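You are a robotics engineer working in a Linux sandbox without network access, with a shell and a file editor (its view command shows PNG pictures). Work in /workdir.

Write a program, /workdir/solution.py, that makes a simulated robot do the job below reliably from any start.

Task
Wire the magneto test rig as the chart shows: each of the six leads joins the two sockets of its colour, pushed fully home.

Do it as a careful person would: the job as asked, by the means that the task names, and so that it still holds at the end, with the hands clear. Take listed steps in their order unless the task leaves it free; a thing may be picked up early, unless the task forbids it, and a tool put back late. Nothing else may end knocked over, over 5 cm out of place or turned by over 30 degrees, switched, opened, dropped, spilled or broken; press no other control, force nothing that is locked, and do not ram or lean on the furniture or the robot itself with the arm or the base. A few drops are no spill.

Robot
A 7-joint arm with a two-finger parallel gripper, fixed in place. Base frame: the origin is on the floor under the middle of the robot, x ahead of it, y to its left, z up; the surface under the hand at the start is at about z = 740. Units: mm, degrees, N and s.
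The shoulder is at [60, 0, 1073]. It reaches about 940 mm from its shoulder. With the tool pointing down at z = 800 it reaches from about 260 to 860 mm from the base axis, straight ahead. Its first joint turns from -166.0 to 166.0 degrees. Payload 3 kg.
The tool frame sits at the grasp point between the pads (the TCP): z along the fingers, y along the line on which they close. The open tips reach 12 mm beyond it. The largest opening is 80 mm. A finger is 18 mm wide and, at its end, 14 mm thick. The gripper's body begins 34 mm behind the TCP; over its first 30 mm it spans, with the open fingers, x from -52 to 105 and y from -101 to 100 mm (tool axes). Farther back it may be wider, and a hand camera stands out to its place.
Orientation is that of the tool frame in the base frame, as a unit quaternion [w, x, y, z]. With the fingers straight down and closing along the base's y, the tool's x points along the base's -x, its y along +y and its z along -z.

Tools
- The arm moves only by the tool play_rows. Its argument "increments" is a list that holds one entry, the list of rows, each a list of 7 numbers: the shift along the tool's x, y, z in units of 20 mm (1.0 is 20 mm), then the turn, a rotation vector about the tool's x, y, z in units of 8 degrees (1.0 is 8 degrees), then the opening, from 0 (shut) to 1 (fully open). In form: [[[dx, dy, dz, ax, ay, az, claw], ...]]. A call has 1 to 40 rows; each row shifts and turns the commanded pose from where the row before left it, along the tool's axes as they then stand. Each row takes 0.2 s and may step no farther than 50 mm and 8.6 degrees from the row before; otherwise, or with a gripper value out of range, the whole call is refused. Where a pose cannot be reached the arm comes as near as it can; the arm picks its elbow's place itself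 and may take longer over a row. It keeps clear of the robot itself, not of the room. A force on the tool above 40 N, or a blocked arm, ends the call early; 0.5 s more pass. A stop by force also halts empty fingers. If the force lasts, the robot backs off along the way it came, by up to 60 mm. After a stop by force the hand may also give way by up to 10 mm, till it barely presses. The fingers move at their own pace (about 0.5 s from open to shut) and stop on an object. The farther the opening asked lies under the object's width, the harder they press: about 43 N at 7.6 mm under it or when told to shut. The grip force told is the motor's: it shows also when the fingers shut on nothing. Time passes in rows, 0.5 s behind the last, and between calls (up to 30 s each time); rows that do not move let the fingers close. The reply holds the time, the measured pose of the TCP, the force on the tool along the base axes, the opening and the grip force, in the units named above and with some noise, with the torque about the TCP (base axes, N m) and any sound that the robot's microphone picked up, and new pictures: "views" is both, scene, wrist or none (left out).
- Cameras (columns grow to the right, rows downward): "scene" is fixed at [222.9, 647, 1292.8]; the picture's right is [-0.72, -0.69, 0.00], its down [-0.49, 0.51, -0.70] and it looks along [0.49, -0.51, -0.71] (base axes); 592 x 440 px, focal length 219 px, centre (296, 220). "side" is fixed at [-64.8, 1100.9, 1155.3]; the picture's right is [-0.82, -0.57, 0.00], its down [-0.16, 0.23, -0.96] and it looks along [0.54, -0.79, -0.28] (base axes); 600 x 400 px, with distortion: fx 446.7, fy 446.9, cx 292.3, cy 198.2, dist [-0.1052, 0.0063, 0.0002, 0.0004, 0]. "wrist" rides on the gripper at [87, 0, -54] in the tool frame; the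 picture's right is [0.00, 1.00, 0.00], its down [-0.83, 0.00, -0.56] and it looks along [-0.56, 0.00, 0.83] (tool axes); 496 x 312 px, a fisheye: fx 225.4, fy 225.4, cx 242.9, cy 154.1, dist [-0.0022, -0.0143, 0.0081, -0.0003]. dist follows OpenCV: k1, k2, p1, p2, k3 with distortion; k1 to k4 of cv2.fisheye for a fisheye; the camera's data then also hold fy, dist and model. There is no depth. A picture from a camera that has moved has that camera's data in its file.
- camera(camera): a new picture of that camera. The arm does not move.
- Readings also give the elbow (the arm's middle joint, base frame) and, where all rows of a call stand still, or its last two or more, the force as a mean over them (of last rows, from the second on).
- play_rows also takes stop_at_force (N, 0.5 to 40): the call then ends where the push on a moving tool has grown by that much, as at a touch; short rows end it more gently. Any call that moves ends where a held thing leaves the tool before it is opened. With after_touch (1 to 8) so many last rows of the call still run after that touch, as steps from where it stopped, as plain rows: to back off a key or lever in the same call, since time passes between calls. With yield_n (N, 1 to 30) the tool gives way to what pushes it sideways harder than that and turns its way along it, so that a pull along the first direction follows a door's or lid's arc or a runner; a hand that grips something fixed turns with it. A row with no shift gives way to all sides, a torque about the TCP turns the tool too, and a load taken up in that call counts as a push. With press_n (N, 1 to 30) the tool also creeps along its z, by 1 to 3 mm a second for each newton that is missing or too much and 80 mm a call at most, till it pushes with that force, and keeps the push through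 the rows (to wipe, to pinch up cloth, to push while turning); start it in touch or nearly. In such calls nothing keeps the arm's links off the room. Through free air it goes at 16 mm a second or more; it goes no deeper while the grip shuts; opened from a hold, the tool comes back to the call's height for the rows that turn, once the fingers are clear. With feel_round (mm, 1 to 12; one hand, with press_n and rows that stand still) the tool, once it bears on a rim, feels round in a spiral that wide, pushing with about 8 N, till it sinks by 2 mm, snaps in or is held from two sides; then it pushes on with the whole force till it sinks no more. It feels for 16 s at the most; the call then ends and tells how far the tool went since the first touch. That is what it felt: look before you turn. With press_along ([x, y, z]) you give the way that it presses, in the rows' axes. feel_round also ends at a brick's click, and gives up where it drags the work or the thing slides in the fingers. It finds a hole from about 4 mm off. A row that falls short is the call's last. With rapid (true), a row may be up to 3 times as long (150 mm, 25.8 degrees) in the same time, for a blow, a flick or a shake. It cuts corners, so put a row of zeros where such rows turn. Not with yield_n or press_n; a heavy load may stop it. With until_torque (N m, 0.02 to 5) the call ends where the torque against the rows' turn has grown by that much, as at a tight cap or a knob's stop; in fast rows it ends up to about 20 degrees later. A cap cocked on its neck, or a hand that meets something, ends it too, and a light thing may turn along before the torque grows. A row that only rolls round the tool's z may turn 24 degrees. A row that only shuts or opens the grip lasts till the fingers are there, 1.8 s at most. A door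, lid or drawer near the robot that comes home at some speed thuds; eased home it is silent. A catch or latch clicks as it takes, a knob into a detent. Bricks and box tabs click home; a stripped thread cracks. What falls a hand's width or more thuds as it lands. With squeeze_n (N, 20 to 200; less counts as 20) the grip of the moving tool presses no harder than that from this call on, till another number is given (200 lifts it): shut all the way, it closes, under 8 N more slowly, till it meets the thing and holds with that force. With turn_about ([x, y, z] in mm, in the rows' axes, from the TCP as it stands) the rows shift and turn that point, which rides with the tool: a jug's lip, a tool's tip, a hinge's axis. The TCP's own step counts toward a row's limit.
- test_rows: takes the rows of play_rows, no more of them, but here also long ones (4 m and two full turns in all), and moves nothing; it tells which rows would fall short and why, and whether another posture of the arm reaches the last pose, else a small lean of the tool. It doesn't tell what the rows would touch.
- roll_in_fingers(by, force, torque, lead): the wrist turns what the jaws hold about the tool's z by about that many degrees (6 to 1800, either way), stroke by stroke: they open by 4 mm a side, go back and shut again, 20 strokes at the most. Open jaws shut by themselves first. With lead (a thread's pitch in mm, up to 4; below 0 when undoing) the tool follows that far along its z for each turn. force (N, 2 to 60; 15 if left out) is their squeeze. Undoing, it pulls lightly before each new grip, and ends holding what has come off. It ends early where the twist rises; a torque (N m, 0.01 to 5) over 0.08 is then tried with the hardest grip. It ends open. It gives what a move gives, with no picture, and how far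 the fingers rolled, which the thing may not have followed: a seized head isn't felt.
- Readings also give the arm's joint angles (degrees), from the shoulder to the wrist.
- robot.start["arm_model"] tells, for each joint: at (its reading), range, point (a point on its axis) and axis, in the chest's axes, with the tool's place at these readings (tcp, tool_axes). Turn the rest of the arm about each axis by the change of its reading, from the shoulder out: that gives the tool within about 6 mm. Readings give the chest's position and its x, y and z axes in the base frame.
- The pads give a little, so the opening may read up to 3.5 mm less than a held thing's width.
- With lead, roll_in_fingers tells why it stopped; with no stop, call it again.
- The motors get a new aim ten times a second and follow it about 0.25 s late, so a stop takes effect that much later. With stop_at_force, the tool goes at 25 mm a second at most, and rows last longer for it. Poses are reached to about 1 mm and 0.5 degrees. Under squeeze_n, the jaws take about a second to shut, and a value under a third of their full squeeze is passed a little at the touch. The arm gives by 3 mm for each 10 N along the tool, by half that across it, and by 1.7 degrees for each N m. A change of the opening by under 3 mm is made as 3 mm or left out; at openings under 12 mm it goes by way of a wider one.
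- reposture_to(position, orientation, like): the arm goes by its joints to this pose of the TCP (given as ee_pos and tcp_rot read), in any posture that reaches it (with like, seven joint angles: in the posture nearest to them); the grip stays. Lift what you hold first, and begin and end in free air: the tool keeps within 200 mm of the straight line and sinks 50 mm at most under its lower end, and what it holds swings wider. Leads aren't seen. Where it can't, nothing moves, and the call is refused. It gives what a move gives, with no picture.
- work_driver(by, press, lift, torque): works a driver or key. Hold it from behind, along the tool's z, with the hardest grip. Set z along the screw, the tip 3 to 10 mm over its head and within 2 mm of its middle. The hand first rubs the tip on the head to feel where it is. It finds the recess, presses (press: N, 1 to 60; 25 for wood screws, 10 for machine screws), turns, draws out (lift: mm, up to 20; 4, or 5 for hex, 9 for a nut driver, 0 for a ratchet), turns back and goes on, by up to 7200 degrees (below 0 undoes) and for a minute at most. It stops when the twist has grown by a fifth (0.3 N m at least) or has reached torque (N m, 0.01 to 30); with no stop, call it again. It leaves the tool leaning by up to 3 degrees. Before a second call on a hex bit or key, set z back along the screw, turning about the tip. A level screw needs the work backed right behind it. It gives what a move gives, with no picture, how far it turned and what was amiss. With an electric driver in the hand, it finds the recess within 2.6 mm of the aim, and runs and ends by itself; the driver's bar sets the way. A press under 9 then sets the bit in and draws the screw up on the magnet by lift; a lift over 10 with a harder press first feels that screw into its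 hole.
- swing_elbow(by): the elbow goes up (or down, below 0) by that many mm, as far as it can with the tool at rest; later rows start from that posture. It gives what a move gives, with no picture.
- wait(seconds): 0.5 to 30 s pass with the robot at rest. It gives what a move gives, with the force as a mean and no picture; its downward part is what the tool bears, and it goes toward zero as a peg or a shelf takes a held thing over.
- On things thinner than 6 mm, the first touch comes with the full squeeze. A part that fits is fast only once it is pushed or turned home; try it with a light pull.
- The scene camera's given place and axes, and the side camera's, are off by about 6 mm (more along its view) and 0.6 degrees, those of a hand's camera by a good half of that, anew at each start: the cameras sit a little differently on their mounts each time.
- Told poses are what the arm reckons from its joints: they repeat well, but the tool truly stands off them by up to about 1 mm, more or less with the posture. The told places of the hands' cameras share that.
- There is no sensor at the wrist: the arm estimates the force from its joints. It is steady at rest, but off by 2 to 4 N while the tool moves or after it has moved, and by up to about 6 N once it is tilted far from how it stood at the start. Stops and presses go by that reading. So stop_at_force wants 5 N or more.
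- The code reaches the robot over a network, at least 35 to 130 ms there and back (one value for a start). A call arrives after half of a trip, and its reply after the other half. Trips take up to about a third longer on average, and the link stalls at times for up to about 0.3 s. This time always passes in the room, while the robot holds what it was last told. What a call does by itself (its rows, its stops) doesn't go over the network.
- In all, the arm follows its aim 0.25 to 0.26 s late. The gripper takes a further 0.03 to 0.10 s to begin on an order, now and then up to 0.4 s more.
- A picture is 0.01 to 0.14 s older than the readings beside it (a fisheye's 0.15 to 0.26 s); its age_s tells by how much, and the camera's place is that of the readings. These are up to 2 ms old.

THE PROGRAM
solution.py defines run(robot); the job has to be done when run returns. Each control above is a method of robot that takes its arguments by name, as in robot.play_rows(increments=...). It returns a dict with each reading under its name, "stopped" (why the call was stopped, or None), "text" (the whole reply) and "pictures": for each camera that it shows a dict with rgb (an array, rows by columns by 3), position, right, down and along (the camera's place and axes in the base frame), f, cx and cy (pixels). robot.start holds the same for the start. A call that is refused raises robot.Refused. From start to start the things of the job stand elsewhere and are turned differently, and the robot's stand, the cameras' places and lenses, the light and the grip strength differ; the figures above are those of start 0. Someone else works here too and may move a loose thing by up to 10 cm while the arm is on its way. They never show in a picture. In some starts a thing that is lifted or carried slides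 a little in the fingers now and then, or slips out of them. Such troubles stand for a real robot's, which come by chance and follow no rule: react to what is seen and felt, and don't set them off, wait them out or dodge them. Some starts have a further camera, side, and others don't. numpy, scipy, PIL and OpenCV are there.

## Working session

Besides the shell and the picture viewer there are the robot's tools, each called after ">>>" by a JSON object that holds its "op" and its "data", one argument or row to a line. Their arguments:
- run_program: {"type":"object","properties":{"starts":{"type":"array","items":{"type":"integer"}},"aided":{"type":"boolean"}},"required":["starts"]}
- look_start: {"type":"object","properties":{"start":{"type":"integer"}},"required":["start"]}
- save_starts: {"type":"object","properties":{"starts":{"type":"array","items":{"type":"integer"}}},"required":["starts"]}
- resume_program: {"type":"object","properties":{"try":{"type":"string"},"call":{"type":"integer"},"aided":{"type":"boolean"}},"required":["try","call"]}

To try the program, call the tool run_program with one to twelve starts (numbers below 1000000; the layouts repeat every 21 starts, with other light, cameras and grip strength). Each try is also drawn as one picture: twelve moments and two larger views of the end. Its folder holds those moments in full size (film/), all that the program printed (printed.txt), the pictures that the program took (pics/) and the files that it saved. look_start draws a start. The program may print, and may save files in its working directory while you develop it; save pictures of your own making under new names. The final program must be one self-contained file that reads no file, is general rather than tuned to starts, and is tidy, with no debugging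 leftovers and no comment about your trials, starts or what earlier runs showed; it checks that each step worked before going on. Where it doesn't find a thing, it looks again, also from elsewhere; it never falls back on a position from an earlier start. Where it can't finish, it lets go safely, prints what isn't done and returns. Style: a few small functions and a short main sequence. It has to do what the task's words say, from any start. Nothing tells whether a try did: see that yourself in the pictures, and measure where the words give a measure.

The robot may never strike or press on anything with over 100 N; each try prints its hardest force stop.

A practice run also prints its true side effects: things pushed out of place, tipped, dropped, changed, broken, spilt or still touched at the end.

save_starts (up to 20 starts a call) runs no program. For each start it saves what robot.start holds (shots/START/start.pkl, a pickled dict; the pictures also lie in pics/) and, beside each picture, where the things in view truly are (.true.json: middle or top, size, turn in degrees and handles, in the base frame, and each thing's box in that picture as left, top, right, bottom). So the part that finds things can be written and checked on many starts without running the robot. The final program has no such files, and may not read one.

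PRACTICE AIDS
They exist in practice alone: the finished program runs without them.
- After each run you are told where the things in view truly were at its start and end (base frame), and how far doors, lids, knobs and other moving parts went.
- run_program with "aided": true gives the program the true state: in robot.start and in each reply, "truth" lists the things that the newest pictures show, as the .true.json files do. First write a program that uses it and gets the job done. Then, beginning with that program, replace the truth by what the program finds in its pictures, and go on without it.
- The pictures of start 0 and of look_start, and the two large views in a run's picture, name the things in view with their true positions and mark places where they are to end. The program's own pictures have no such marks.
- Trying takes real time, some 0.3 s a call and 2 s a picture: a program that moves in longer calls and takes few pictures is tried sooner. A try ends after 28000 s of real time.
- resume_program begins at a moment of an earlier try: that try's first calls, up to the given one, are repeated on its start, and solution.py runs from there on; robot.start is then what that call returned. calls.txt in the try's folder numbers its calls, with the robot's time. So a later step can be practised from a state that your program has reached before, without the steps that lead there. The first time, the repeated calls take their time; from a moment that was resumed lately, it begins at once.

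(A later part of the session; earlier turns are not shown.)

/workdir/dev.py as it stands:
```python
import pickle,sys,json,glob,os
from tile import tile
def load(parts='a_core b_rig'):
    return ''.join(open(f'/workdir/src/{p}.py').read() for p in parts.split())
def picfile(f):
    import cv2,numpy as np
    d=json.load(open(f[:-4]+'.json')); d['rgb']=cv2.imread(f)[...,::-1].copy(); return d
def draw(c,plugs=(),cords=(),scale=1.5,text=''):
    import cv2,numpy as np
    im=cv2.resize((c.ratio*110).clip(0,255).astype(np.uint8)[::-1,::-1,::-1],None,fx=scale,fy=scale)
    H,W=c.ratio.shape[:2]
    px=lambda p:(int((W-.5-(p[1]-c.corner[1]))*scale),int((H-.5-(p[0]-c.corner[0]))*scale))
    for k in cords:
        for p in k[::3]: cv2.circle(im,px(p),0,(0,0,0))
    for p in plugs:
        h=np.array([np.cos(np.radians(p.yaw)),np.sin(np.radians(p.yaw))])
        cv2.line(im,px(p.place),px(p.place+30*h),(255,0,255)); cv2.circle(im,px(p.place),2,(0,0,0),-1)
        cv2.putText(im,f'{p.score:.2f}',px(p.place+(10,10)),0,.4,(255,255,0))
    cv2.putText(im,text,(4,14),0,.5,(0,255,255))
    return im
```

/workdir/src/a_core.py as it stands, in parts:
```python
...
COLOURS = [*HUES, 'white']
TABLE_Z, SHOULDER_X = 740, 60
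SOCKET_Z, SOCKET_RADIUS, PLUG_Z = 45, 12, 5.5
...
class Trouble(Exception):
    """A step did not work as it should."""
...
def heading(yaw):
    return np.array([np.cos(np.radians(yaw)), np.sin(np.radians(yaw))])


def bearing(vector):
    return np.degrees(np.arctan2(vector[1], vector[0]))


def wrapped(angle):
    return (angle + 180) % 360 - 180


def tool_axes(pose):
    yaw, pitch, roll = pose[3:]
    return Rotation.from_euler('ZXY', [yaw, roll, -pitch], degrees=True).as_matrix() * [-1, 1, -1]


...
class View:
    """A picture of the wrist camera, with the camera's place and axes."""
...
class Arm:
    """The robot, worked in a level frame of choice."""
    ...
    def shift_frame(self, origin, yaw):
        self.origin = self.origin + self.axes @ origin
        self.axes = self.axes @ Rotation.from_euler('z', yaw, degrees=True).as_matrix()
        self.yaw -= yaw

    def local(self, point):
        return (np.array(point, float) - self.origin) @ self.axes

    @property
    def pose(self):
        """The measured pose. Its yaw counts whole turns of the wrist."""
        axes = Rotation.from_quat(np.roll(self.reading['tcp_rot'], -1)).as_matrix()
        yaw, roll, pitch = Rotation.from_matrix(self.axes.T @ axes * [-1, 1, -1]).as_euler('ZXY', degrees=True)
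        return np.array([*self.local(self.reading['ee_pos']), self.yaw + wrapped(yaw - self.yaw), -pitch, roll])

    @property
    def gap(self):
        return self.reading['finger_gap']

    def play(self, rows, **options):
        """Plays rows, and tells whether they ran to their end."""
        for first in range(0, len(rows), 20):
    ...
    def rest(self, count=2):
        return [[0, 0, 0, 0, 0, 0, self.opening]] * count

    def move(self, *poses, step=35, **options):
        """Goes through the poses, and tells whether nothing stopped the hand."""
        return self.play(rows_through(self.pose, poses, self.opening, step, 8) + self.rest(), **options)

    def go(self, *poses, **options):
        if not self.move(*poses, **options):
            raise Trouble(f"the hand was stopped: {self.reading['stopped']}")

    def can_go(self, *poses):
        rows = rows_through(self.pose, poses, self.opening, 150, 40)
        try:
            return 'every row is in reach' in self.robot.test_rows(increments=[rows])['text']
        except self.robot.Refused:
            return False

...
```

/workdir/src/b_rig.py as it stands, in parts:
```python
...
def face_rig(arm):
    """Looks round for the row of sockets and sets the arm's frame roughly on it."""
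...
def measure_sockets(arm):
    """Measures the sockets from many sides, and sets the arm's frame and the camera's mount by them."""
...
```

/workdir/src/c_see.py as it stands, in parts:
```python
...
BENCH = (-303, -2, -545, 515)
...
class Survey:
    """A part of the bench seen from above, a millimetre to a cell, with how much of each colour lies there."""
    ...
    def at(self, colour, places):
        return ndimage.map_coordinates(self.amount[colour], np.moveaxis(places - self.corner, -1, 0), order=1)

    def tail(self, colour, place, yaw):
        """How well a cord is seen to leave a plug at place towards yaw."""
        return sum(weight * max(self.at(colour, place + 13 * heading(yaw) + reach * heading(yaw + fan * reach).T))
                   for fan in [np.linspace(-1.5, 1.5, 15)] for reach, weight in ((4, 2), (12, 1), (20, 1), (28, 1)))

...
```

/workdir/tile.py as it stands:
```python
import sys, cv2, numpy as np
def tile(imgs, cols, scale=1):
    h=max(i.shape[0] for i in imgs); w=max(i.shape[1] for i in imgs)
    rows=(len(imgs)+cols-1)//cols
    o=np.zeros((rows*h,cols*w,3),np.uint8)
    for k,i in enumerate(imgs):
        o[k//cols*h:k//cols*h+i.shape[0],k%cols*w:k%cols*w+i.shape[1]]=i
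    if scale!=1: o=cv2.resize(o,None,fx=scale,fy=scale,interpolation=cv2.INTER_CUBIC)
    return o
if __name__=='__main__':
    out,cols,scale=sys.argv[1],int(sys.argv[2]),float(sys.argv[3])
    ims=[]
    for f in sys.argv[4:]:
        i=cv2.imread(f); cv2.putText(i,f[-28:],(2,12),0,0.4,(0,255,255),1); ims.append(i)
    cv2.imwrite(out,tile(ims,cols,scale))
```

```bash
cd /workdir && cat runs/011_start0/printed.txt
```

```text
array([575.38583504, 320.02392466, 740.60471951]) -0.027041375226261228 array([-0.65814698, -1.53262417, -3.26243256, -0.16608248,  0.26391678,
       -0.08736123]) [array([ 1.53790813e-02, -2.00013933e+02,  4.50250832e+01]), array([  0.0568704 , -25.90495832,  44.99377327])]
Plug(colour='yellow', place=array([-228., -133.]), yaw=96, score=np.float32(0.8967472)) Plug(colour='yellow', place=array([-190., -452.]), yaw=-84, score=np.float32(0.9290524))
picked [-2.289e+02 -1.305e+02  1.810e+01  9.560e+01  9.800e+00  1.000e-01] F [-0.4, -1.5, 1.6] gap 11.0 None None t 84.8
[-2.98929913e+01 -1.89014264e-02  1.79652079e+01]
pre (0, 0) [ -37.2 -199.8   57.6   -0.4   10.1    0.2] F [-0.6, -0.4, -0.7] gap 11.0 None None t 100.9
  tip [20.9 -0.2 -1.7] clock: 106.0 ee_pos: [564.1, 119.8, 797.5] tcp_rot: [0.071, -0.002, 0.997, -0.002] contact_force: [-2.1, 0.8, 0.6] mean force: [-7.91, -0.19, 0.47] ft_torque: [-0.21, 0.23, 0.26] finger_gap: 11.0 gripper_force: 43.1 joint angles: [6.6, 24.0, 4.5, 137.3, -18.6, 11.4, 28.5] elbow: [261.9, 29.9, 1328.0] joints allow a turn about th
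   post [-1.120e+01 -2.002e+02  5.690e+01  2.000e-01  8.100e+00 -2.000e-01] F [-2.1, 0.8, 0.6] gap 11.0 snap stopped in row 3: it sank and bears again, or is held from two sides; the commanded pose is now the measured one t 106.0
   out [-3.460e+01 -2.002e+02  5.720e+01  2.000e-01  8.100e+00 -2.000e-01] F [1.6, -0.4, -0.2] gap 11.0 pop None t 108.7
pre (3.5, 0) [-3.740e+01 -1.971e+02  5.770e+01  3.000e-01  9.800e+00  1.000e-01] F [-0.8, -0.8, -1.2] gap 11.0 None None t 113.3
  tip [20.8 -0.6 -1.7] clock: 120.3 ee_pos: [564.0, 119.4, 797.6] tcp_rot: [0.069, -0.001, 0.998, -0.002] contact_force: [-3.3, -1.4, 1.9] mean force: [-7.95, -0.5, 0.15] ft_torque: [0.0, 0.07, 0.06] finger_gap: 11.0 gripper_force: 42.6 joint angles: [6.5, 24.0, 4.7, 137.1, -18.1, 11.7, 28.0] elbow: [261.9, 30.1, 1328.0] joints allow a turn about the 
   post [-1.130e+01 -2.006e+02  5.700e+01  1.000e-01  7.900e+00 -2.000e-01] F [-3.3, -1.4, 1.9] gap 11.0 snap stopped in row 3: it sank and bears again, or is held from two sides; the commanded pose is now the measured one t 120.3
   out [-3.500e+01 -2.001e+02  5.670e+01  2.000e-01  7.900e+00 -2.000e-01] F [2.0, -0.4, -0.2] gap 11.0 pop None t 122.9
pre (0, 3) [-3.770e+01 -2.001e+02  6.060e+01  2.000e-01  9.800e+00 -2.000e-01] F [0.3, 0.3, -1.0] gap 11.0 None None t 124.0
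  tip [20.9 -0.5 -1.7] clock: 129.9 ee_pos: [564.2, 119.6, 797.9] tcp_rot: [0.065, -0.002, 0.998, -0.005] contact_force: [-3.4, -0.5, -0.2] mean force: [-8.55, -0.52, 1.56] ft_torque: [-0.12, 0.1, -0.06] finger_gap: 11.0 gripper_force: 42.8 joint angles: [6.7, 24.0, 4.7, 136.8, -17.8, 12.5, 27.8] elbow: [262.0, 30.1, 1328.0] joints allow a turn about 
   post [-1.110e+01 -2.004e+02  5.730e+01  2.000e-01  7.500e+00 -6.000e-01] F [-3.4, -0.5, -0.2] gap 11.0 snap stopped in row 3: it sank and bears again, or is held from two sides; the commanded pose is now the measured one t 129.9
   out [-3.360e+01 -2.002e+02  5.670e+01  2.000e-01  7.500e+00 -5.000e-01] F [1.5, -0.3, -0.1] gap 11.0 pop None t 132.7
pre (0, -3) [ -37.4 -199.9   54.8   -0.3    9.9    0. ] F [1.4, 1.3, -1.4] gap 11.0 None None t 135.0
  tip [21.1 -0.1 -2. ] clock: 139.8 ee_pos: [564.2, 120.1, 797.1] tcp_rot: [0.072, 0.0, 0.997, -0.007] contact_force: [-2.1, -0.1, 0.3] mean force: [-7.88, -0.42, 1.27] ft_torque: [-0.04, 0.13, 0.29] finger_gap: 11.0 gripper_force: 43.0 joint angles: [8.2, 24.0, 3.2, 137.1, -18.5, 11.7, 29.0] elbow: [261.0, 34.1, 1328.2] joints allow a turn about the 
   post [ -11.1 -199.9   56.5   -0.     8.3   -0.8] F [-2.1, -0.1, 0.3] gap 11.0 snap stopped in row 3: it sank and bears again, or is held from two sides; the commanded pose is now the measured one t 139.8
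   out [ -34.7 -200.2   56.8   -0.     8.1   -0.8] F [1.2, -0.3, 0.1] gap 11.0 pop None t 142.6
pre (5, 4) [-3.750e+01 -1.948e+02  6.150e+01 -1.000e-01  9.900e+00  1.000e-01] F [0.8, -0.7, 0.6] gap 11.0 None None t 143.7
  tip [21.1 -0.6 -1.9] clock: 158.9 ee_pos: [564.2, 119.8, 797.2] tcp_rot: [0.072, 0.001, 0.997, -0.01] contact_force: [-3.4, -0.3, 0.8] mean force: [-8.44, -0.68, 0.7] ft_torque: [0.1, 0.13, -0.05] finger_gap: 11.0 gripper_force: 43.2 joint angles: [9.2, 24.0, 2.4, 137.1, -18.2, 11.6, 29.0] elbow: [261.0, 36.1, 1327.9] joints allow a turn about the t
   post [-1.110e+01 -2.002e+02  5.660e+01 -2.000e-01  8.300e+00 -1.100e+00] F [-3.4, -0.3, 0.8] gap 11.0 snap stopped in row 3: it sank and bears again, or is held from two sides; the commanded pose is now the measured one t 158.9
   out [ -34.2 -199.9   56.4   -0.2    8.3   -1.1] F [0.7, -1.0, 0.6] gap 11.0 pop None t 161.7
pre (-3, -7) [-3.760e+01 -2.029e+02  5.050e+01 -1.000e-01  1.000e+01 -1.000e-01] F [1.6, 0.4, -0.8] gap 11.0 None None t 162.8
  tip [21.1 -0.3 -1.9] clock: 172.4 ee_pos: [564.3, 119.5, 797.4] tcp_rot: [0.069, -0.002, 0.998, 0.004] contact_force: [-3.4, -0.3, 0.6] mean force: [-8.18, -0.09, -0.14] ft_torque: [-0.16, -0.07, 0.07] finger_gap: 11.0 gripper_force: 43.3 joint angles: [6.0, 24.1, 5.2, 137.2, -16.1, 11.3, 26.1] elbow: [262.1, 29.0, 1328.0] joints allow a turn about 
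   post [ -11.  -200.5   56.8    0.3    7.9    0.4] F [-3.4, -0.3, 0.6] gap 11.0 snap stopped in row 3: it sank and bears again, or is held from two sides; the commanded pose is now the measured one t 172.4
   out [ -34.9 -200.6   56.     0.3    7.9    0.4] F [1.8, -1.0, 0.5] gap 11.0 pop None t 175.0
plain [ -11.1 -200.2   56.1   -0.     9.1   -0.3] F [-15.4, -0.5, -2.8] gap 11.0 None None t 181.8
  tip [21.2 -0.3 -2. ]
[Plug(colour='yellow', place=array([-231.,    3.]), yaw=112, score=np.float32(0.8664629))]
```

```bash
cd /workdir; ls runs/011_start0/pics | grep png | tr '\n' ' '; grep -n camera runs/011_start0/calls.txt | cut -d: -f2 | cut -d' ' -f1 | tr '\n' ' '; F=$(ls runs/011_start0/pics/*_wrist.png | tail -14 | head -6); S=$(ls runs/011_start0/pics/*_side.png | tail -3); python3 tile.py v/a.png 3 1 $F $S
```

```text
000_scene.png 000_side.png 000_wrist.png 003_wrist.png 007_wrist.png 010_wrist.png 013_wrist.png 017_wrist.png 020_wrist.png 024_wrist.png 027_wrist.png 030_wrist.png 036_wrist.png 039_wrist.png 042_wrist.png 046_wrist.png 049_wrist.png 053_wrist.png 056_wrist.png 059_wrist.png 063_wrist.png 067_wrist.png 070_wrist.png 075_wrist.png 079_wrist.png 085_wrist.png 087_wrist.png 090_side.png 094_side.png 096_side.png 100_wrist.png 109_wrist.png 114_wrist.png 120_wrist.png 125_wrist.png 130_wrist.png 140_wrist.png 143_wrist.png 147_wrist.png 151_wrist.png 3 6 9 12 15 18 21 24 27 31 34 37 40 43 46 49 52 55 58 61 65 68 73 75 77 80 82 85 92 96 101 105 109 118 121 124 128 
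```

View /workdir/v/a.png

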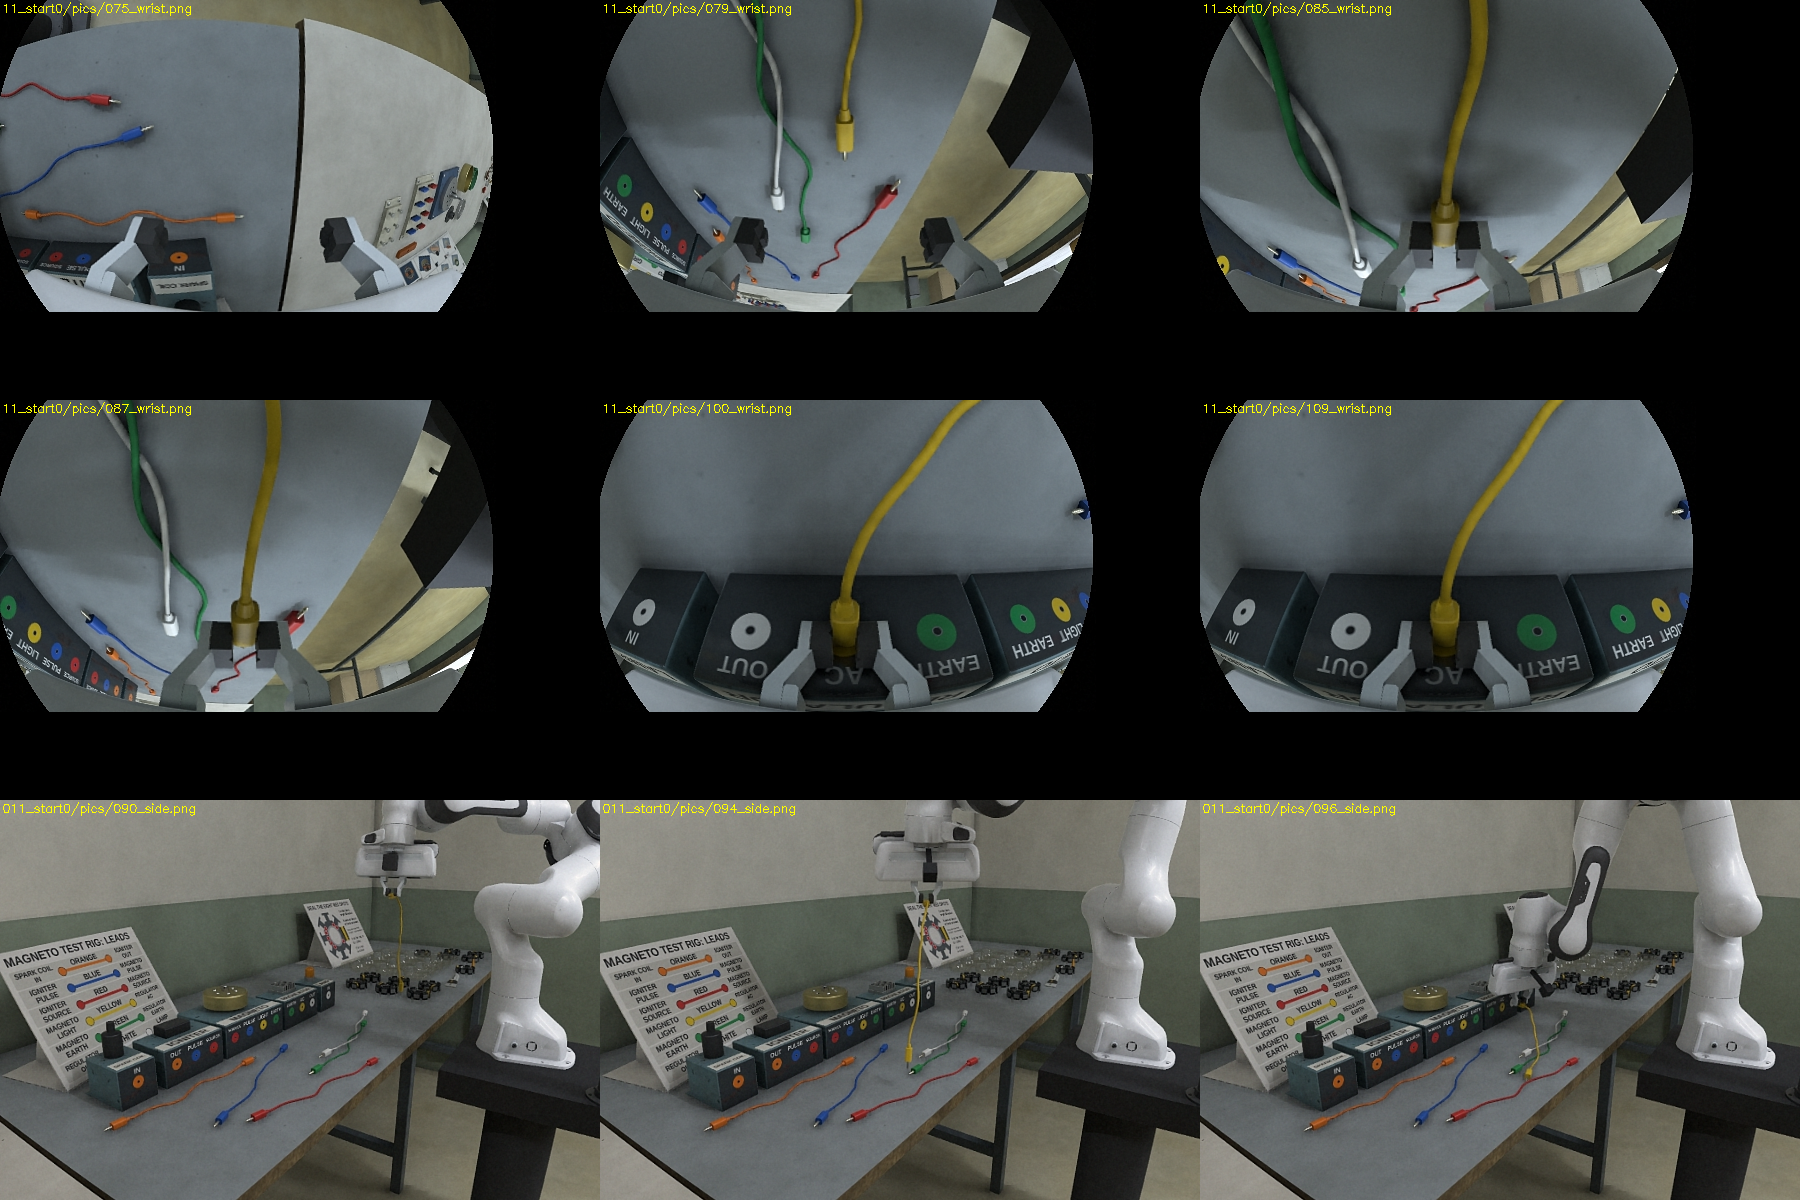

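```bash
cd /workdir && python3 - <<'EOF'
s=open('src/a_core.py').read()
s=s.replace('''    def can_go(self, *poses):
''','''    @property
    def shoulder(self):
        return self.local([SHOULDER_X, 0, 0])[:2]

    def can_go(self, *poses):
''')
open('src/a_core.py','w').write(s)
s=open('src/c_see.py').read()
s=s.replace('''    def tail(self''','''    def far_edge(self, plug, yaw):
        """The middle of the edge at which a plug's body ends towards yaw."""
        along, across = np.meshgrid(np.arange(0, 24, .25), [-4.5, -3.5, 3.5, 4.5])
        profile = self.at(plug.colour, plug.place + along[..., None] * heading(yaw)
                          + across[..., None] * heading(yaw + 90)).mean(0)
        return plug.place + along[0, np.argmax(profile < .5 * profile[:24].mean())] * heading(yaw)

    def tail(self''')
open('src/c_see.py','w').write(s)
EOF
cat > src/d_act.py <<'EOF'
# ---------------------------------------------------------------- handling the leads

PIN, BODY = 16, 26
SAFE_Z, LOOK_Z, HANG_Z = 165, 95, 375
RAKE_PITCH = 28


def hand_outline():
    """Points on the hand, its camera and the wrist, in tool axes, with the fingers a little open."""
    parts = [((-9, 9), (-28, 28), (12, -9)), ((-10, 10), (-40, 40), (-22,)),
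             ((-20, 20), np.linspace(-101, 101, 19), (-34,)), ((-32, 32), np.linspace(-101, 101, 9), (-65, -110)),
             ((-52,), (-17, 0, 17), (-47, -82)), ((78, 99, 111), (-15, 15), (-52, -85)),
             ((-45, 0, 45), (-45, 0, 45), (-130, -170))]
    return np.array([point for part in parts for point in itertools.product(*part)], float)


HAND = hand_outline()


def hand_clear(pose, plugged):
    """Whether the hand keeps off the rig, the plugs in the given sockets and what lies beside the bench."""
    x, y, z = (pose[:3] + HAND @ tool_axes(pose).T).T
    hit = (np.abs(y) < 395) & ((x > -3) & (z < 81.5) | (x > 36) & (z < 156)) | (y < BENCH[2] - 15) & (z < 50)
    for socket in plugged:
        hit |= (x > -45) & (np.abs(y - socket[1]) < 13) & (z < 55)
    return not hit.any()


def raised(pose, z):
    return np.array([*pose[:2], z, *pose[3:]])


def low_pose(place, clearance, yaw, pitch, roll=0):
    """The pose over a place with the fingertips that far above the table."""
    pose = np.array([*place, 0, yaw, pitch, roll], float)
    return raised(pose, clearance - (HAND[:8] @ tool_axes(pose)[2]).min())


def grip_pose(place, clearance, yaw, pitch, roll):
    """The pose that takes a plug lying at a place just behind the middle of its body."""
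    pose = low_pose(place, clearance, yaw, pitch, roll)
    along = tool_axes(pose)[:, 2]
    pose[:2] += along[:2] * (pose[2] - PLUG_Z) / along[2] - 3 * heading(yaw)
    return pose


def tip_in_hand(pose, place):
    """The tip, in tool axes, of a plug that was taken at a pose while it lay at a place."""
    along = (place - pose[:2]) @ heading(pose[3]) + BODY / 2 + PIN
    return np.array([*along * heading(pose[3]), PLUG_Z - pose[2]]) @ tool_axes(pose) * (1, 0, 1)


def tip_pose(tip, place, pitch, roll):
    """The pose that holds a plug's tip at a place, facing the rig."""
    pose = np.array([*place, 0, pitch, roll])
    pose[:3] -= tool_axes(pose) @ tip
    return pose


def way_over(arm, pose):
    """The poses that lead up, across and to a safe height over a pose."""
    return [raised(arm.pose, max(arm.pose[2], SAFE_Z)), raised(pose, max(pose[2], SAFE_Z))]


def set_opening(arm, opening):
    arm.opening = opening
    arm.play(arm.rest(3))


def settle(arm, pose):
    """Goes to a pose and trims what is left of the error."""
    for _ in range(3):
        arm.go(pose)
        if np.linalg.norm((arm.pose - pose)[:3]) < .8:
            return


def lower(arm, pose):
    """Goes down to a pose near the table, and tells whether nothing was in the way."""
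    arm.go(raised(pose, pose[2] + 16))
    return arm.move(pose, step=4, stop_at_force=9)


def survey_bench(arm):
    views = []
    for y in np.array([390, 130, -130, -390]) * (1 if arm.pose[1] > 0 else -1):
        poses = (np.array([x, y * share, 210, 0, -20, roll * np.sign(y)]) for x, share, roll in
                 ((-137, 1, 0), (-137, 1, 15), (-137, .85, 20), (-160, .7, 25), (-160, .55, 25)))
        pose = next((pose for pose in poses if arm.can_go(*way_over(arm, pose))), None)
        if pose is not None:
            arm.opening = 1.0
            arm.go(*way_over(arm, pose))
            views.append(arm.look())
    if not views:
        raise Trouble('the bench could not be looked over')
    return Survey(views)


def look_closely(arm, plug):
    """The place of a plug's body, and the yaw along it that is nearest to the hand's."""
    x, y = plug.place.astype(int)
    view = arm.look()
    survey = Survey([view], (max(x - 60, BENCH[0]), min(x + 60, BENCH[1]), y - 60, y + 60))
    for seen in survey.plugs(plug.colour):
        turn = wrapped(2 * (seen.yaw - plug.yaw)) / 2
        if np.linalg.norm(seen.place - plug.place) < 15 and abs(turn) < 25:
            yaw = arm.yaw + wrapped(2 * (seen.yaw - arm.yaw)) / 2
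            edge = survey.far_edge(seen, yaw)
            edge += (view.place[:2] - edge) @ heading(yaw) * heading(yaw) * 6 / view.place[2]
            return edge - BODY / 2 * heading(yaw), turn
    raise Trouble(f'the {plug.colour} plug is no longer where it was')


def pick(arm, grip):
    """Takes a plug and lifts it a little. Returns the place of its tip in tool axes."""
    arm.go(*way_over(arm, grip.pose), raised(grip.pose, LOOK_Z))
    place, turn = look_closely(arm, grip.plug)
    pose = grip_pose(place, grip.clearance, grip.pose[3] + np.clip(turn, -5, 5), *grip.pose[4:])
    arm.opening = .33
    if not lower(arm, pose) and arm.pose[2] > pose[2] + 4:
        raise Trouble(f'something lies beside the {grip.plug.colour} plug')
    set_opening(arm, 0.0)
    if not 9.5 < arm.gap < 13:
        set_opening(arm, .33)
        raise Trouble(f'the {grip.plug.colour} plug was not gripped well')
    tip = tip_in_hand(arm.pose, place)
    arm.go(raised(arm.pose, 70), step=20)
    return tip


def holds_plug(arm):
    return arm.opening == 0 and arm.gap > 6


def push_home(arm, socket, tip, pitch, roll):
    """Pushes the held plug into a socket and lets go. Tells whether it was heard to snap home."""
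    for offset, width in (((0, 0), 6), ((0, -4), 10), ((0, 5), 10)):
        settle(arm, tip_pose(tip, socket + (-7, *offset), pitch, roll))
        arm.play(arm.rest(3), press_n=26, feel_round=width, press_along=tool_axes(arm.pose)[0].tolist())
        snapped = 'snap' in str(arm.reading.get('heard'))
        depth = (arm.pose[:3] + tool_axes(arm.pose) @ tip)[0]
        if snapped or depth > PIN / 2:
            set_opening(arm, .3)
            arm.go(raised(arm.pose, SAFE_Z))
            return snapped
        arm.go(arm.pose - (8, 0, 0, 0, 0, 0), step=4)
    raise Trouble('the plug did not find its socket')


def set_down(arm, pose):
    """Puts the held plug on the table and lets go."""
    arm.go(raised(pose, 70), step=25)
    lower(arm, pose)
    set_opening(arm, .3)
    arm.go(raised(arm.pose, SAFE_Z))


def rake(arm, start, end):
    """Draws a cord away from the rig with the shut fingers."""
    arm.opening = 0.0
    arm.go(*way_over(arm, start))
    if not lower(arm, start):
        arm.go(raised(arm.pose, arm.pose[2] + 1.5))
    arm.go(raised(end, arm.pose[2]), step=10)
    arm.go(arm.pose + (10, 0, 12, 0, 0, 0), raised(end, SAFE_Z))


EOF
cat > src/e_plan.py <<'EOF'
# ---------------------------------------------------------------- choosing what to do

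LEAD_SPAN = 310


@dataclass(eq=False)
class Lead:
    """A lead that is not yet wired: its loose plugs, its empty sockets and the course of its cord."""
    colour: str
    plugs: list
    sockets: list
    anchor: np.ndarray
    cord: np.ndarray
    covered: float


@dataclass(eq=False)
class Grip:
    plug: Plug
    pose: np.ndarray
    clearance: float
    backwards: bool
    cost: float


class Job:
    """The sockets, which of them hold their plugs, and what the last survey showed."""

    def __init__(self, arm, sockets):
        self.arm, self.sockets = arm, sockets
        self.filled = {colour: [False, False] for colour in COLOURS}
        self.tries = dict.fromkeys(COLOURS, 0)
        self.survey, self.leads, self.plugs = None, [], []
        self.chance = np.random.default_rng(0)

    def plugged(self, colours=COLOURS, filled=True):
        return [socket for colour in colours for socket, state in zip(self.sockets[colour], self.filled[colour])
                if state == filled]

    def look(self):
        self.survey, self.leads = survey_bench(self.arm), []
        for colour in COLOURS:
            empty, anchor = self.plugged([colour], False), next(iter(self.plugged([colour])), None)
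            plugs = self.survey.plugs(colour)[:len(empty)]
            if plugs:
                end = plugs[-1].place if anchor is None else anchor[:2]
                self.leads.append(Lead(colour, plugs, empty, anchor, *self.survey.cord(colour, plugs[0].place, end)))
        self.plugs = [plug for lead in self.leads for plug in lead.plugs]


def crowding(job, place, but, radius):
    """How far the plugs other than those in but reach into a circle."""
    return sum(max(0, radius - np.linalg.norm(plug.place - place)) for plug in job.plugs if plug not in but)


def strain(arm, place, yaw):
    """Grows as a pose nears the limits of the arm's reach and of its wrist."""
    spoke = place[:2] - arm.shoulder
    radius, turn = np.linalg.norm(spoke), yaw - bearing(spoke)
    return max(0, 320 - radius, radius - 720) / 4 + max(0, -100 - turn, turn - 190) / 2


def under_fingers(job, plug, yaw):
    """How much of cords, and of other plugs, lies where the fingers come down."""
    along, across = np.meshgrid(np.arange(-14, 11, 2), [*range(-29, -9, 2), *range(11, 31, 2)])
    places = (plug.place + along[..., None] * heading(yaw) + across[..., None] * heading(yaw + 90)).reshape(-1, 2)
    cords = (np.max([job.survey.at(colour, places) for colour in COLOURS], 0) > .35).sum()
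    plugs = sum(((np.abs((places - other.place) @ heading(other.yaw) - 3) < 22)
                 & (np.abs((places - other.place) @ heading(other.yaw + 90)) < 6)).sum()
                for other in job.plugs if other is not plug)
    return cords, plugs


def grips(job, lead, plugged):
    """The ways to take one of a lead's plugs with the hand clear, the best first."""
    found = []
    for plug, skew in itertools.product(lead.plugs, (0, 15, -15)):
        cords, plugs = under_fingers(job, plug, plug.yaw + skew)
        clearance = 4.5 if cords > 2 else 1.5
        for half_turns, pitch in itertools.product(range(-2, 4), (10, 20, 28, 0, -15)):
            yaw = plug.yaw + skew + 180 * half_turns
            cost = (strain(job.arm, plug.place, yaw) + abs(skew) / 2 + abs(pitch - 10) / 3
                    + min(cords, 20) / 2 + 3 * min(plugs, 20) + 10 * job.tries[lead.colour] * job.chance.random())
            for roll in (0, -5 * np.sign(heading(yaw)[1])):
                pose = grip_pose(plug.place, clearance, yaw, pitch, roll)
                if strain(job.arm, plug.place, yaw) < 40 and all(hand_clear(raised(pose, z), plugged)
                                                                 for z in (pose[2], LOOK_Z)):
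                    found.append(Grip(plug, pose, clearance, half_turns % 2 == 1, cost + abs(roll)))
                    break
    return sorted(found, key=lambda grip: grip.cost)


def way_down(arm, pose):
    return [*way_over(arm, pose), pose]


def socket_roll(job, socket, tip, pitch):
    """The least roll with which the hand reaches a socket, or None."""
    side = np.sign(socket[1] - job.arm.shoulder[1])
    for roll in side * np.array([0, 6, 12, 16, 20]):
        if (hand_clear(tip_pose(tip, socket + (PIN, 0, 0), pitch, roll), job.plugged())
                and job.arm.can_go(*way_down(job.arm, tip_pose(tip, socket + (PIN + 5, 5 * side, 0), pitch, roll)))):
            return roll
    return None


def carries(job, lead, grip, goal):
    """Ways to bring a gripped plug over a goal, as (cost, poses).

    A loose lead is lifted clear of the others and laid out so that its second plug lands in the open.
    """
    arrival = raised(goal, 80)
    if lead.anchor is not None:
        return [(0, [raised(grip.pose, 70), raised(arrival, 100) - (50, 0, 0, 0, 0, 0), arrival])]
    middle = np.minimum(np.mean([plug.place for plug in lead.plugs], 0), (-150, 300))
    ways = []
    for yaw in (-60, -70, -50, 60, 70, 50):
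        along = heading(yaw)
        landing = goal[:2] - LEAD_SPAN * along
        poses = [raised(grip.pose, 70), np.array([*middle, HANG_Z, grip.pose[3], goal[4], 0])]
        poses += [np.array([*landing + run * along, z, goal[3] + share * yaw, goal[4], 0])
                  for run, z, share in ((60, HANG_Z, 1), (70, 300, 1), (170, 235, 1), (255, 145, .6))]
        spot = landing + 35 * along
        cost = (strain(job.arm, spot, 45 + bearing(spot - job.arm.shoulder)) + crowding(job, spot, lead.plugs, 70) / 3
                + abs(abs(yaw) - 60) / 2 + 5 * (yaw > 0) + max(0, abs(spot[1]) - 420) + max(0, spot[0] + 150))
        if landing[0] > BENCH[0] + 35:
            ways.append((cost, poses + [arrival]))
    return sorted(ways, key=lambda way: way[0])


def plug_in(job, lead):
    """Takes one of a lead's plugs to a socket, if there is a way to do so with one grip."""
    arm, rolls, plans = job.arm, {}, []
    far = [socket for socket in lead.sockets if np.linalg.norm(socket[:2] - arm.shoulder) > 790]
    for grip in [grip for grip in grips(job, lead, job.plugged()) if not grip.backwards and grip.pose[4] >= 0][:30]:
        tip, pitch = tip_in_hand(grip.pose, grip.plug.place), grip.pose[4]
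        for socket in far[-1:] or lead.sockets:
            if (socket[1], pitch) not in rolls:
                rolls[socket[1], pitch] = socket_roll(job, socket, tip, pitch)
            roll = rolls[socket[1], pitch]
            if roll is not None:
                plans += [(grip.cost + abs(roll) / 2 + cost, grip, socket, roll, way) for cost, way
                          in carries(job, lead, grip, tip_pose(tip, socket - (15, 0, 0), pitch, roll))]
    barred = set()
    for _, grip, socket, roll, way in sorted(plans, key=lambda plan: plan[0])[:120]:
        if grip in barred or not arm.can_go(*way_down(arm, grip.pose)):
            barred.add(grip)
        elif arm.can_go(*way_down(arm, grip.pose)[1:], *way):
            tip = pick(arm, grip)
            arm.go(*way[1:], step=25)
            push_home(arm, socket, tip, grip.pose[4], roll)
            job.filled[lead.colour][[own is socket for own in job.sockets[lead.colour]].index(True)] = True
            return True
    return False


def open_spots(job, lead):
    """Places in front of a lead's sockets where a plug can be put down, the emptiest first."""
    y = lead.sockets[0][1]
    spots = [np.array([x, y + shift]) for x in (-130, -160, -190) for shift in range(-120, 121, 30)]
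    around = np.mgrid[-30:31:3, -33:34:3].reshape(2, -1).T

    def cost(spot):
        clutter = sum(job.survey.at(colour, spot + around).sum() for colour in COLOURS if colour != lead.colour)
        return clutter + strain(job.arm, spot, 0) + abs(spot[1] - y) / 30

    return sorted((spot for spot in spots if lead.anchor is None or np.linalg.norm(spot - lead.anchor[:2]) < 210),
                  key=cost)


def shift_plug(job, lead):
    """Puts one of a lead's plugs down in the open, facing the rig, if it can be gripped at all."""
    arm = job.arm
    for grip in grips(job, lead, job.plugged())[:40]:
        if not arm.can_go(*way_down(arm, grip.pose)):
            continue
        for spot in open_spots(job, lead)[:3]:
            goal = np.array([*spot, grip.pose[2], 180 * grip.backwards, *grip.pose[4:]])
            for _, way in carries(job, lead, grip, goal)[:3]:
                if hand_clear(goal, job.plugged()) and arm.can_go(*way_down(arm, grip.pose)[1:], *way, goal):
                    pick(arm, grip)
                    arm.go(*way[1:], step=25)
                    set_down(arm, goal)
                    return True
    return False


def strokes(job, lead):
    """The ways to rake a lead out from the rig near one of its plugs, as (cost, start, end)."""
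    found = []
    for plug, cord in zip(lead.plugs, (lead.cord, lead.cord[::-1])):
        run = np.cumsum(np.linalg.norm(np.diff(cord, axis=0, prepend=cord[:1]), axis=1))
        for length, (x, y) in zip(run[::4], cord[::4]):
            edge = cord[np.linalg.norm(cord - (x, y), axis=1) < 18, 0].max()
            start = low_pose((min(edge + 14, -17.5), y), 1.2, 0, RAKE_PITCH)
            end = low_pose((min(x - 60, -160), y), 1.2, 0, RAKE_PITCH)
            foot = start[:2] + np.mgrid[-5:6:2, -15:16:3].reshape(2, -1).T
            cost = (abs(length - 55) / 3 + 4 * max(0, edge + 12 - start[0]) + strain(job.arm, plug.place, 0)
                    + sum(job.survey.at(colour, foot).sum() for colour in COLOURS)
                    + sum(crowding(job, (at, (y + plug.place[1]) / 2), lead.plugs, 55) for at in (-60, -100, -140)) / 5
                    + 10 * job.tries[lead.colour] * job.chance.random())
            if length > 30 and hand_clear(start, job.plugged()):
                found.append((cost, start, end))
    return sorted(found, key=lambda stroke: stroke[0])


def rake_out(job, lead):
    for _, start, end in strokes(job, lead)[:25]:
        if job.arm.can_go(*way_down(job.arm, start), end):
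            rake(job.arm, start, end)
            return True
    return False


def is_penned(job, lead):
    """Whether a lead lies too near the rig for a good grip once the sockets there are filled."""
    others = [socket for colour in COLOURS if colour != lead.colour for socket in job.sockets[colour]]
    return not any(strain(job.arm, grip.pose, grip.pose[3]) < 12 for grip in grips(job, lead, others))


def next_step(job):
    """Does the most pressing thing: finish a lead, rake one out from the rig, or begin the topmost."""
    def urgency(lead):
        stage = 0 if lead.anchor is not None else 1 if lead in penned else 2
        nearness = lead.cord[:, 0].mean()
        return stage + job.tries[lead.colour] // 3, nearness if stage == 1 else 40 * min(lead.covered, 5) - nearness

    penned = [lead for lead in job.leads if lead.anchor is None and is_penned(job, lead)]
    lead = min(job.leads, key=urgency)
    job.tries[lead.colour] += 1
    for action in (rake_out, plug_in, shift_plug) if lead in penned else (plug_in, shift_plug, rake_out):
        if action(job, lead):
            if action is plug_in:
                job.tries[lead.colour] = 0
            return
    raise Trouble(f'the {lead.colour} lead cannot be got at')


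def let_go(arm):
    """Puts down what the hand holds, away from the rig, and lifts the hand."""
    pose = arm.pose
    if holds_plug(arm):
        pose[0] = np.clip(pose[0], -220, -130)
        arm.move(raised(pose, max(pose[2], 70)), raised(pose, 35), step=20)
        arm.move(low_pose(pose[:2], 3, *pose[3:]), step=4, stop_at_force=9)
    set_opening(arm, .33)
    arm.move(raised(arm.pose, max(arm.pose[2], SAFE_Z)))


def run(robot):
    arm = Arm(robot)
    try:
        face_rig(arm)
        job = Job(arm, measure_sockets(arm))
    except Trouble as trouble:
        print(f'No lead is wired: {trouble}.')
        return
    for _ in range(40):
        try:
            job.look()
            if not job.leads:
                break
            next_step(job)
        except Trouble as trouble:
            print(f'Trying again: {trouble}.')
            let_go(arm)
    missing = [colour for colour in COLOURS if not all(job.filled[colour])]
    print(f"Not wired: {', '.join(missing)}." if missing else 'All six leads are wired.')
EOF
cat > src/z_log.py <<'EOF'


import pickle as _pk
_LOG=[]; _OUT=open('trace.txt','w')
def _say(*a): print(*a,file=_OUT,flush=True)
_N=[0]
def _f(v): return '['+' '.join(f'{x:.0f}' for x in v)+']'
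def _wrap(name,before=None,after=None,owner=None):
    g=getattr(owner,name) if owner else globals()[name]
    def h(*a,**k):
        if before: before(*a,**k)
        try: r=g(*a,**k)
        except Trouble as t:
            if not getattr(t,'said',0): _say('  !!',name,t); t.said=1
            raise
        if after: after(r,*a,**k)
        return r
    if owner: setattr(owner,name,h)
    else: globals()[name]=h
_ARM=[]
def _keep(tag,**k): _LOG.append(dict(tag=tag,**k))
_VIEWS=[]
_wrap('look',after=lambda r,a:_VIEWS.append((r.picture,r.place,r.axes,a.pose)),owner=Arm)
def _cg(r,a,*p): _N[0]+=1
_wrap('can_go',after=_cg,owner=Arm)
def _played(r,a,rows,**k):
    h=a.reading.get('heard')
    if h or not r or 'press_n' in k:
        _say('    play',_f(a.pose),'heard',h,'|',str(a.reading['stopped'])[:110],'gap',a.gap,'F',a.reading['contact_force'],'t',a.reading['clock'])
_wrap('play',after=_played,owner=Arm)
def _looked(r,job):
    n=len([l for l in _LOG if l['tag']=='survey'])
    _keep('survey',views=_VIEWS[-4:],filled={c:list(v) for c,v in job.filled.items()},truth=job.arm.reading.get('truth'))
    _say(f"S{n} t={job.arm.reading['clock']:.0f} tests={_N[0]}",' '.join(l.colour[0]+''.join(f'({p.place[0]:.0f},{p.place[1]:.0f},{p.yaw})' for p in l.plugs)+(f'c{l.covered:.0f}' if l.covered>1 else '') for l in job.leads)); _N[0]=0
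_wrap('look',after=_looked,owner=Job)
def _cal(r,a):
    _keep('cal',S=r,origin=a.origin,axes=a.axes,mount=a.mount,views=list(_VIEWS)); _say('cal',a.origin.round(1),a.mount.round(2),len(_VIEWS),'views')
_wrap('measure_sockets',after=_cal)
_wrap('pick',before=lambda a,g:_say('  pick',g.plug.colour,_f(g.pose),'clr',g.clearance,'back' if g.backwards else '',f'cost {g.cost:.0f}'),
      after=lambda r,a,g:(_say('    tip',r.round(1),'gap',a.gap),_keep('held',colour=g.plug.colour,tip=r,views=[(a.look(),_VIEWS[-1])[1]])))
_wrap('look_closely',before=lambda a,p:None,after=lambda r,a,p:_keep('close',views=_VIEWS[-1:],plug=vars(p),r=r))
def _prepush(a,s,tip,p,r):
    _say('  push',_f(s),f'pitch {p:.0f} roll {r:.0f}'); _keep('prepush',tip=tip,views=[(a.look(),_VIEWS[-1])[1]])
_wrap('push_home',before=_prepush)
_wrap('rake',before=lambda a,s,e:_say('  rake',_f(s),_f(e)))
_wrap('set_down',before=lambda a,p:_say('  set_down',_f(p)))
_wrap('next_step')
_wrap('survey_bench')
_run=run
def run(robot):
    try: _run(robot)
    finally: _pk.dump(_LOG,open('log.pkl','wb'))
EOF
cat > mk.sh <<'EOF'
cd /workdir; cat src/a_core.py src/b_rig.py src/c_see.py src/d_act.py src/e_plan.py "$@" > solution.py; python3 -m py_compile solution.py
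EOF
cat > show.py <<'EOF'
from dev import *
exec(load('a_core b_rig c_see'))
d=sys.argv[1]; L=[l for l in pickle.load(open(f'runs/{d}/log.pkl','rb')) if l['tag']=='survey']
idx=[int(a) for a in sys.argv[2:]] or range(len(L))
ims=[]
for i in idx:
    c=Survey([View(*v[:3]) for v in L[i]['views']])
    ims.append(draw(c,[p for n in COLOURS for p in c.plugs(n)],scale=.6 if len(idx)>6 else .9,text=f'S{i}'))
cv2.imwrite('v/a.png',tile(ims,3 if len(idx)>6 else 2))
EOF
sh mk.sh src/z_log.py
```

```text
(no output)
```

>>> {"op": "run_program", "data": {
  "starts": [0]
}}

```text
start 0: the program ran to its end; ended at 621 s after 521 calls; force stops 0; side effects: none; picture: runs/012_start0/film.png
truly, at the start (base frame, mm): orange lead middle [533.0, 577.0, 742.0]; orange plug middle [541.0, 742.0, 746.0], turned 20.0 degrees; orange plug middle [524.0, 412.0, 746.0], turned 32.0 degrees; blue lead middle [457.0, 466.0, 742.0]; blue plug middle [411.0, 625.0, 746.0], turned 179.0 degrees; blue plug middle [503.0, 308.0, 746.0], turned -179.0 degrees; red lead middle [331.0, 422.0, 742.0]; red plug middle [366.0, 583.0, 746.0], turned 6.0 degrees; red plug middle [296.0, 261.0, 746.0], turned 13.0 degrees; yellow lead middle [366.0, 28.0, 742.0]; yellow plug middle [346.0, 192.0, 746.0], turned 172.0 degrees; yellow plug middle [386.0, -136.0, 746.0], turned 173.0 degrees; green lead middle [391.0, 205.0, 744.0]; green plug middle [379.0, 369.0, 746.0], turned -166.0 degrees; green plug middle [422.0, 44.0, 746.0], turned -76.0 degrees; white lead middle [416.0, 122.0, 744.0]
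truly, at the end (base frame, mm): orange lead middle [504.0, 579.0, 763.0]; orange plug middle [561.0, 572.0, 785.0], turned -109.0 degrees; orange plug middle [566.0, 665.0, 785.0], turned 99.0 degrees; blue lead middle [439.0, 423.0, 754.0]; blue plug middle [566.0, 346.0, 785.0], turned -78.0 degrees; blue plug middle [354.0, 420.0, 748.0], turned -162.0 degrees; red lead middle [478.0, 440.0, 766.0]; red plug middle [566.0, 398.0, 785.0], turned -96.0 degrees; red plug middle [566.0, 468.0, 785.0], turned 37.0 degrees; yellow lead middle [489.0, 213.0, 764.0]; yellow plug middle [566.0, 294.0, 785.0], turned -141.0 degrees; yellow plug middle [566.0, 120.0, 785.0], turned -84.0 degrees; green lead middle [483.0, 202.0, 768.0]; green plug middle [566.0, 172.0, 785.0], turned 90.0 degrees; green plug middle [566.0, 242.0, 785.0], turned 90.0 degrees; white lead middle [492.0, -6.0, 768.0]
Trying again: the bench could not be looked over.
All six leads are wired.
```

```bash
cd /workdir; cut -c1-210 runs/012_start0/trace.txt
```

```text
cal [575.4 320.  740.3] [-0.79 -2.08 -2.94 -0.26  0.28 -0.09] 9 views
S0 t=41 tests=17 r(-210,261,76)(-279,-54,-104) o(-50,96,-92)(-33,420,84) y(-190,-452,-84)(-228,-133,96) g(-154,-270,-76)(-196,43,88)c8 b(-163,302,104)(-73,-7,-72) w(-118,-353,-72)(-170,-38,88)c6
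  rake [-37 135 16 0 28 0] [-160 135 16 0 28 0]
S1 t=66 tests=11 r(-210,260,76)(-279,-54,-104) o(-156,96,-84)(-44,390,60) y(-190,-452,-84)(-229,-133,96) g(-154,-270,-76)(-196,43,88)c8 b(-163,296,84)(-97,1,-40) w(-118,-352,-72)(-170,-38,88)c3
  pick orange [-157 104 19 -84 20 0] clr 4.5  cost 34
    tip [-30.    0.   25.7] gap 11.0
  push [0 345 45] pitch 20 roll 0
    play [-18 345 60 -0 16 -1] heard snap | stopped in row 3: it sank and bears again, or is held from two sides; the commanded pose is now the measured o gap 10.7 F [-2.3, -1.7, -0.4] t 99.2
S2 t=114 tests=11 r(-210,258,76)(-279,-54,-104) o(-205,121,-108) y(-190,-452,-84)(-228,-133,96) g(-154,-271,-76)(-196,43,88)c8 b(-165,294,80)(-97,-1,-44)c10 w(-118,-353,-72)(-170,-38,88)c5
  pick orange [-202 125 15 237 10 0] clr 1.5  cost 13
    tip [-32.4  -0.   15.8] gap 11.0
  push [0 252 45] pitch 10 roll 0
    play [-24 252 55 -1 9 -1] heard None | stopped in row 3: it sank and bears again, or is held from two sides; the commanded pose is now the measured o gap 11.0 F [-1.4, -0.1, -1.5] t 143.5
S3 t=158 tests=10 r(-210,258,76)(-279,-54,-104) y(-190,-452,-84)(-228,-133,96) g(-154,-271,-76)(-196,43,88)c8 b(-165,294,80)(-96,-2,-44) w(-119,-352,-76)(-170,-39,88)c8
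  pick blue [-166 289 15 80 10 0] clr 1.5  cost 2
    tip [-30.9   0.   15.6] gap 11.0
  push [0 26 45] pitch 10 roll 0
    play [-17 26 55 -0 9 -1] heard snap | stopped in row 3: it sank and bears again, or is held from two sides; the commanded pose is now the measured o gap 11.0 F [-2.6, 0.6, -0.5] t 190.9
S4 t=205 tests=16 r(-210,261,76)(-279,-53,-104) y(-190,-452,-84)(-229,-133,96) g(-154,-271,-76)(-196,43,88)c12 b(-182,-206,-100) w(-118,-353,-72)(-170,-38,88)c21
  pick blue [-182 -201 18 -85 10 0] clr 4.5  cost 24
    tip [-32.    0.   18.8] gap 11.3
  push [0 200 45] pitch 10 roll 0
    play [-11 199 64 4 7 -0] heard None | stopped in row 3: it sank and bears again, or is held from two sides; the commanded pose is now the measured o gap 1.7 F [-4.4, -0.5, 0.6] t 233.1
S5 t=248 tests=10 r(-212,256,60)(-279,-53,-100) y(-190,-452,-84)(-229,-133,96) g(-50,170,-116)(-240,145,-176)c23 w(-120,172,92)(-127,-153,-88)
  pick white [-129 -147 16 -73 20 0] clr 1.5  cost 11
    tip [-30.3  -0.   22.9] gap 11.0
  push [-0 -252 45] pitch 20 roll 0
    play [-29 -252 54 -0 18 -1] heard None | None gap 11.0 F [-9.3, 1.4, -1.3] t 283.1
    play [-26 -252 56 -0 18 -1] heard None | None gap 11.0 F [-8.6, -0.4, -0.5] t 301.2
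  !! survey_bench the bench could not be looked over
S6 t=318 tests=34 r(-213,256,60)(-279,-53,-100)c15 y(-190,-452,-84)(-229,-133,96) g(-82,140,-84)(-254,119,140)c11 w(-208,-22,108)
  pick white [-207 -26 15 108 10 0] clr 1.5  cost 5
    tip [-31.9  -0.   14.9] gap 11.0
  push [0 -345 45] pitch 10 roll -0
    play [-18 -345 54 -0 9 -0] heard snap | stopped in row 3: it sank and bears again, or is held from two sides; the commanded pose is now the measured o gap 11.0 F [-2.9, -1.0, -0.2] t 343.7
S7 t=358 tests=10 r(-213,256,60)(-279,-53,-100)c11 y(-190,-452,-84)(-229,-133,96) g(-82,141,-84)(-254,119,140)c10
  pick yellow [-191 -445 16 -84 20 0] clr 1.5  cost 5
    tip [-30.  -0.  22.] gap 11.0
  push [-0 -200 45] pitch 20 roll 0
    play [-19 -201 55 0 19 0] heard snap | stopped in row 3: it sank and bears again, or is held from two sides; the commanded pose is now the measured o gap 11.0 F [-3.9, -1.8, -2.2] t 389.7
S8 t=404 tests=14 r(-214,256,64)(-279,-53,-100)c12 y(-186,34,104) g(-82,140,-84)(-253,118,136)c18
  pick yellow [-185 29 15 104 10 0] clr 1.5  cost 5
    tip [-31.4  -0.   15.5] gap 11.0
  push [0 -26 45] pitch 10 roll 0
    play [-16 -26 55 -0 9 -0] heard snap | stopped in row 3: it sank and bears again, or is held from two sides; the commanded pose is now the measured o gap 11.0 F [-4.2, 0.4, 0.3] t 429.7
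S9 t=446 tests=10 r(-213,256,64)(-279,-53,-100)c14 g(-82,140,-84)(-253,118,136)c17
  pick green [-250 114 18 121 10 0] clr 4.5  cost 16
    tip [-31.1   0.   18.4] gap 11.0
  push [-0 -148 45] pitch 10 roll 0
    play [-15 -148 58 -0 7 -1] heard snap | stopped in row 3: it sank and bears again, or is held from two sides; the commanded pose is now the measured o gap 10.7 F [-2.6, -1.1, -1.0] t 479.7
S10 t=494 tests=15 r(-213,256,64)(-279,-53,-100) g(-170,21,36)
  pick green [-174 18 15 36 10 0] clr 1.5  cost 0
    tip [-31.4   0.   15.1] gap 11.0
  push [-0 -78 45] pitch 10 roll 0
    play [-16 -78 54 -0 9 -1] heard snap | stopped in row 3: it sank and bears again, or is held from two sides; the commanded pose is now the measured o gap 11.0 F [-3.5, -0.5, -0.4] t 516.2
S11 t=531 tests=11 r(-213,256,60)(-279,-53,-100)
  pick red [-215 252 15 60 10 0] clr 1.5  cost 10
    tip [-30.9  -0.   15.4] gap 11.0
  push [-0 78 45] pitch 10 roll 0
    play [-15 78 55 -0 9 -1] heard snap | stopped in row 3: it sank and bears again, or is held from two sides; the commanded pose is now the measured o gap 11.0 F [-2.5, -0.2, -1.1] t 565.1
S12 t=580 tests=16 r(-229,282,120)
  pick red [-226 276 16 120 20 0] clr 1.5  cost 9
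    tip [-29.2  -0.   21.9] gap 11.0
  push [0 148 45] pitch 20 roll 0
    play [-18 147 55 -0 19 -1] heard snap | stopped in row 3: it sank and bears again, or is held from two sides; the commanded pose is now the measured o gap 11.0 F [-3.7, -0.5, -1.0] t 606.4
S13 t=621 tests=10 
```

```bash
cd /workdir && python3 show.py 012_start0 0 1 2 3 4 5 6 7 9 10 11 13
```

```text
(no output)
```

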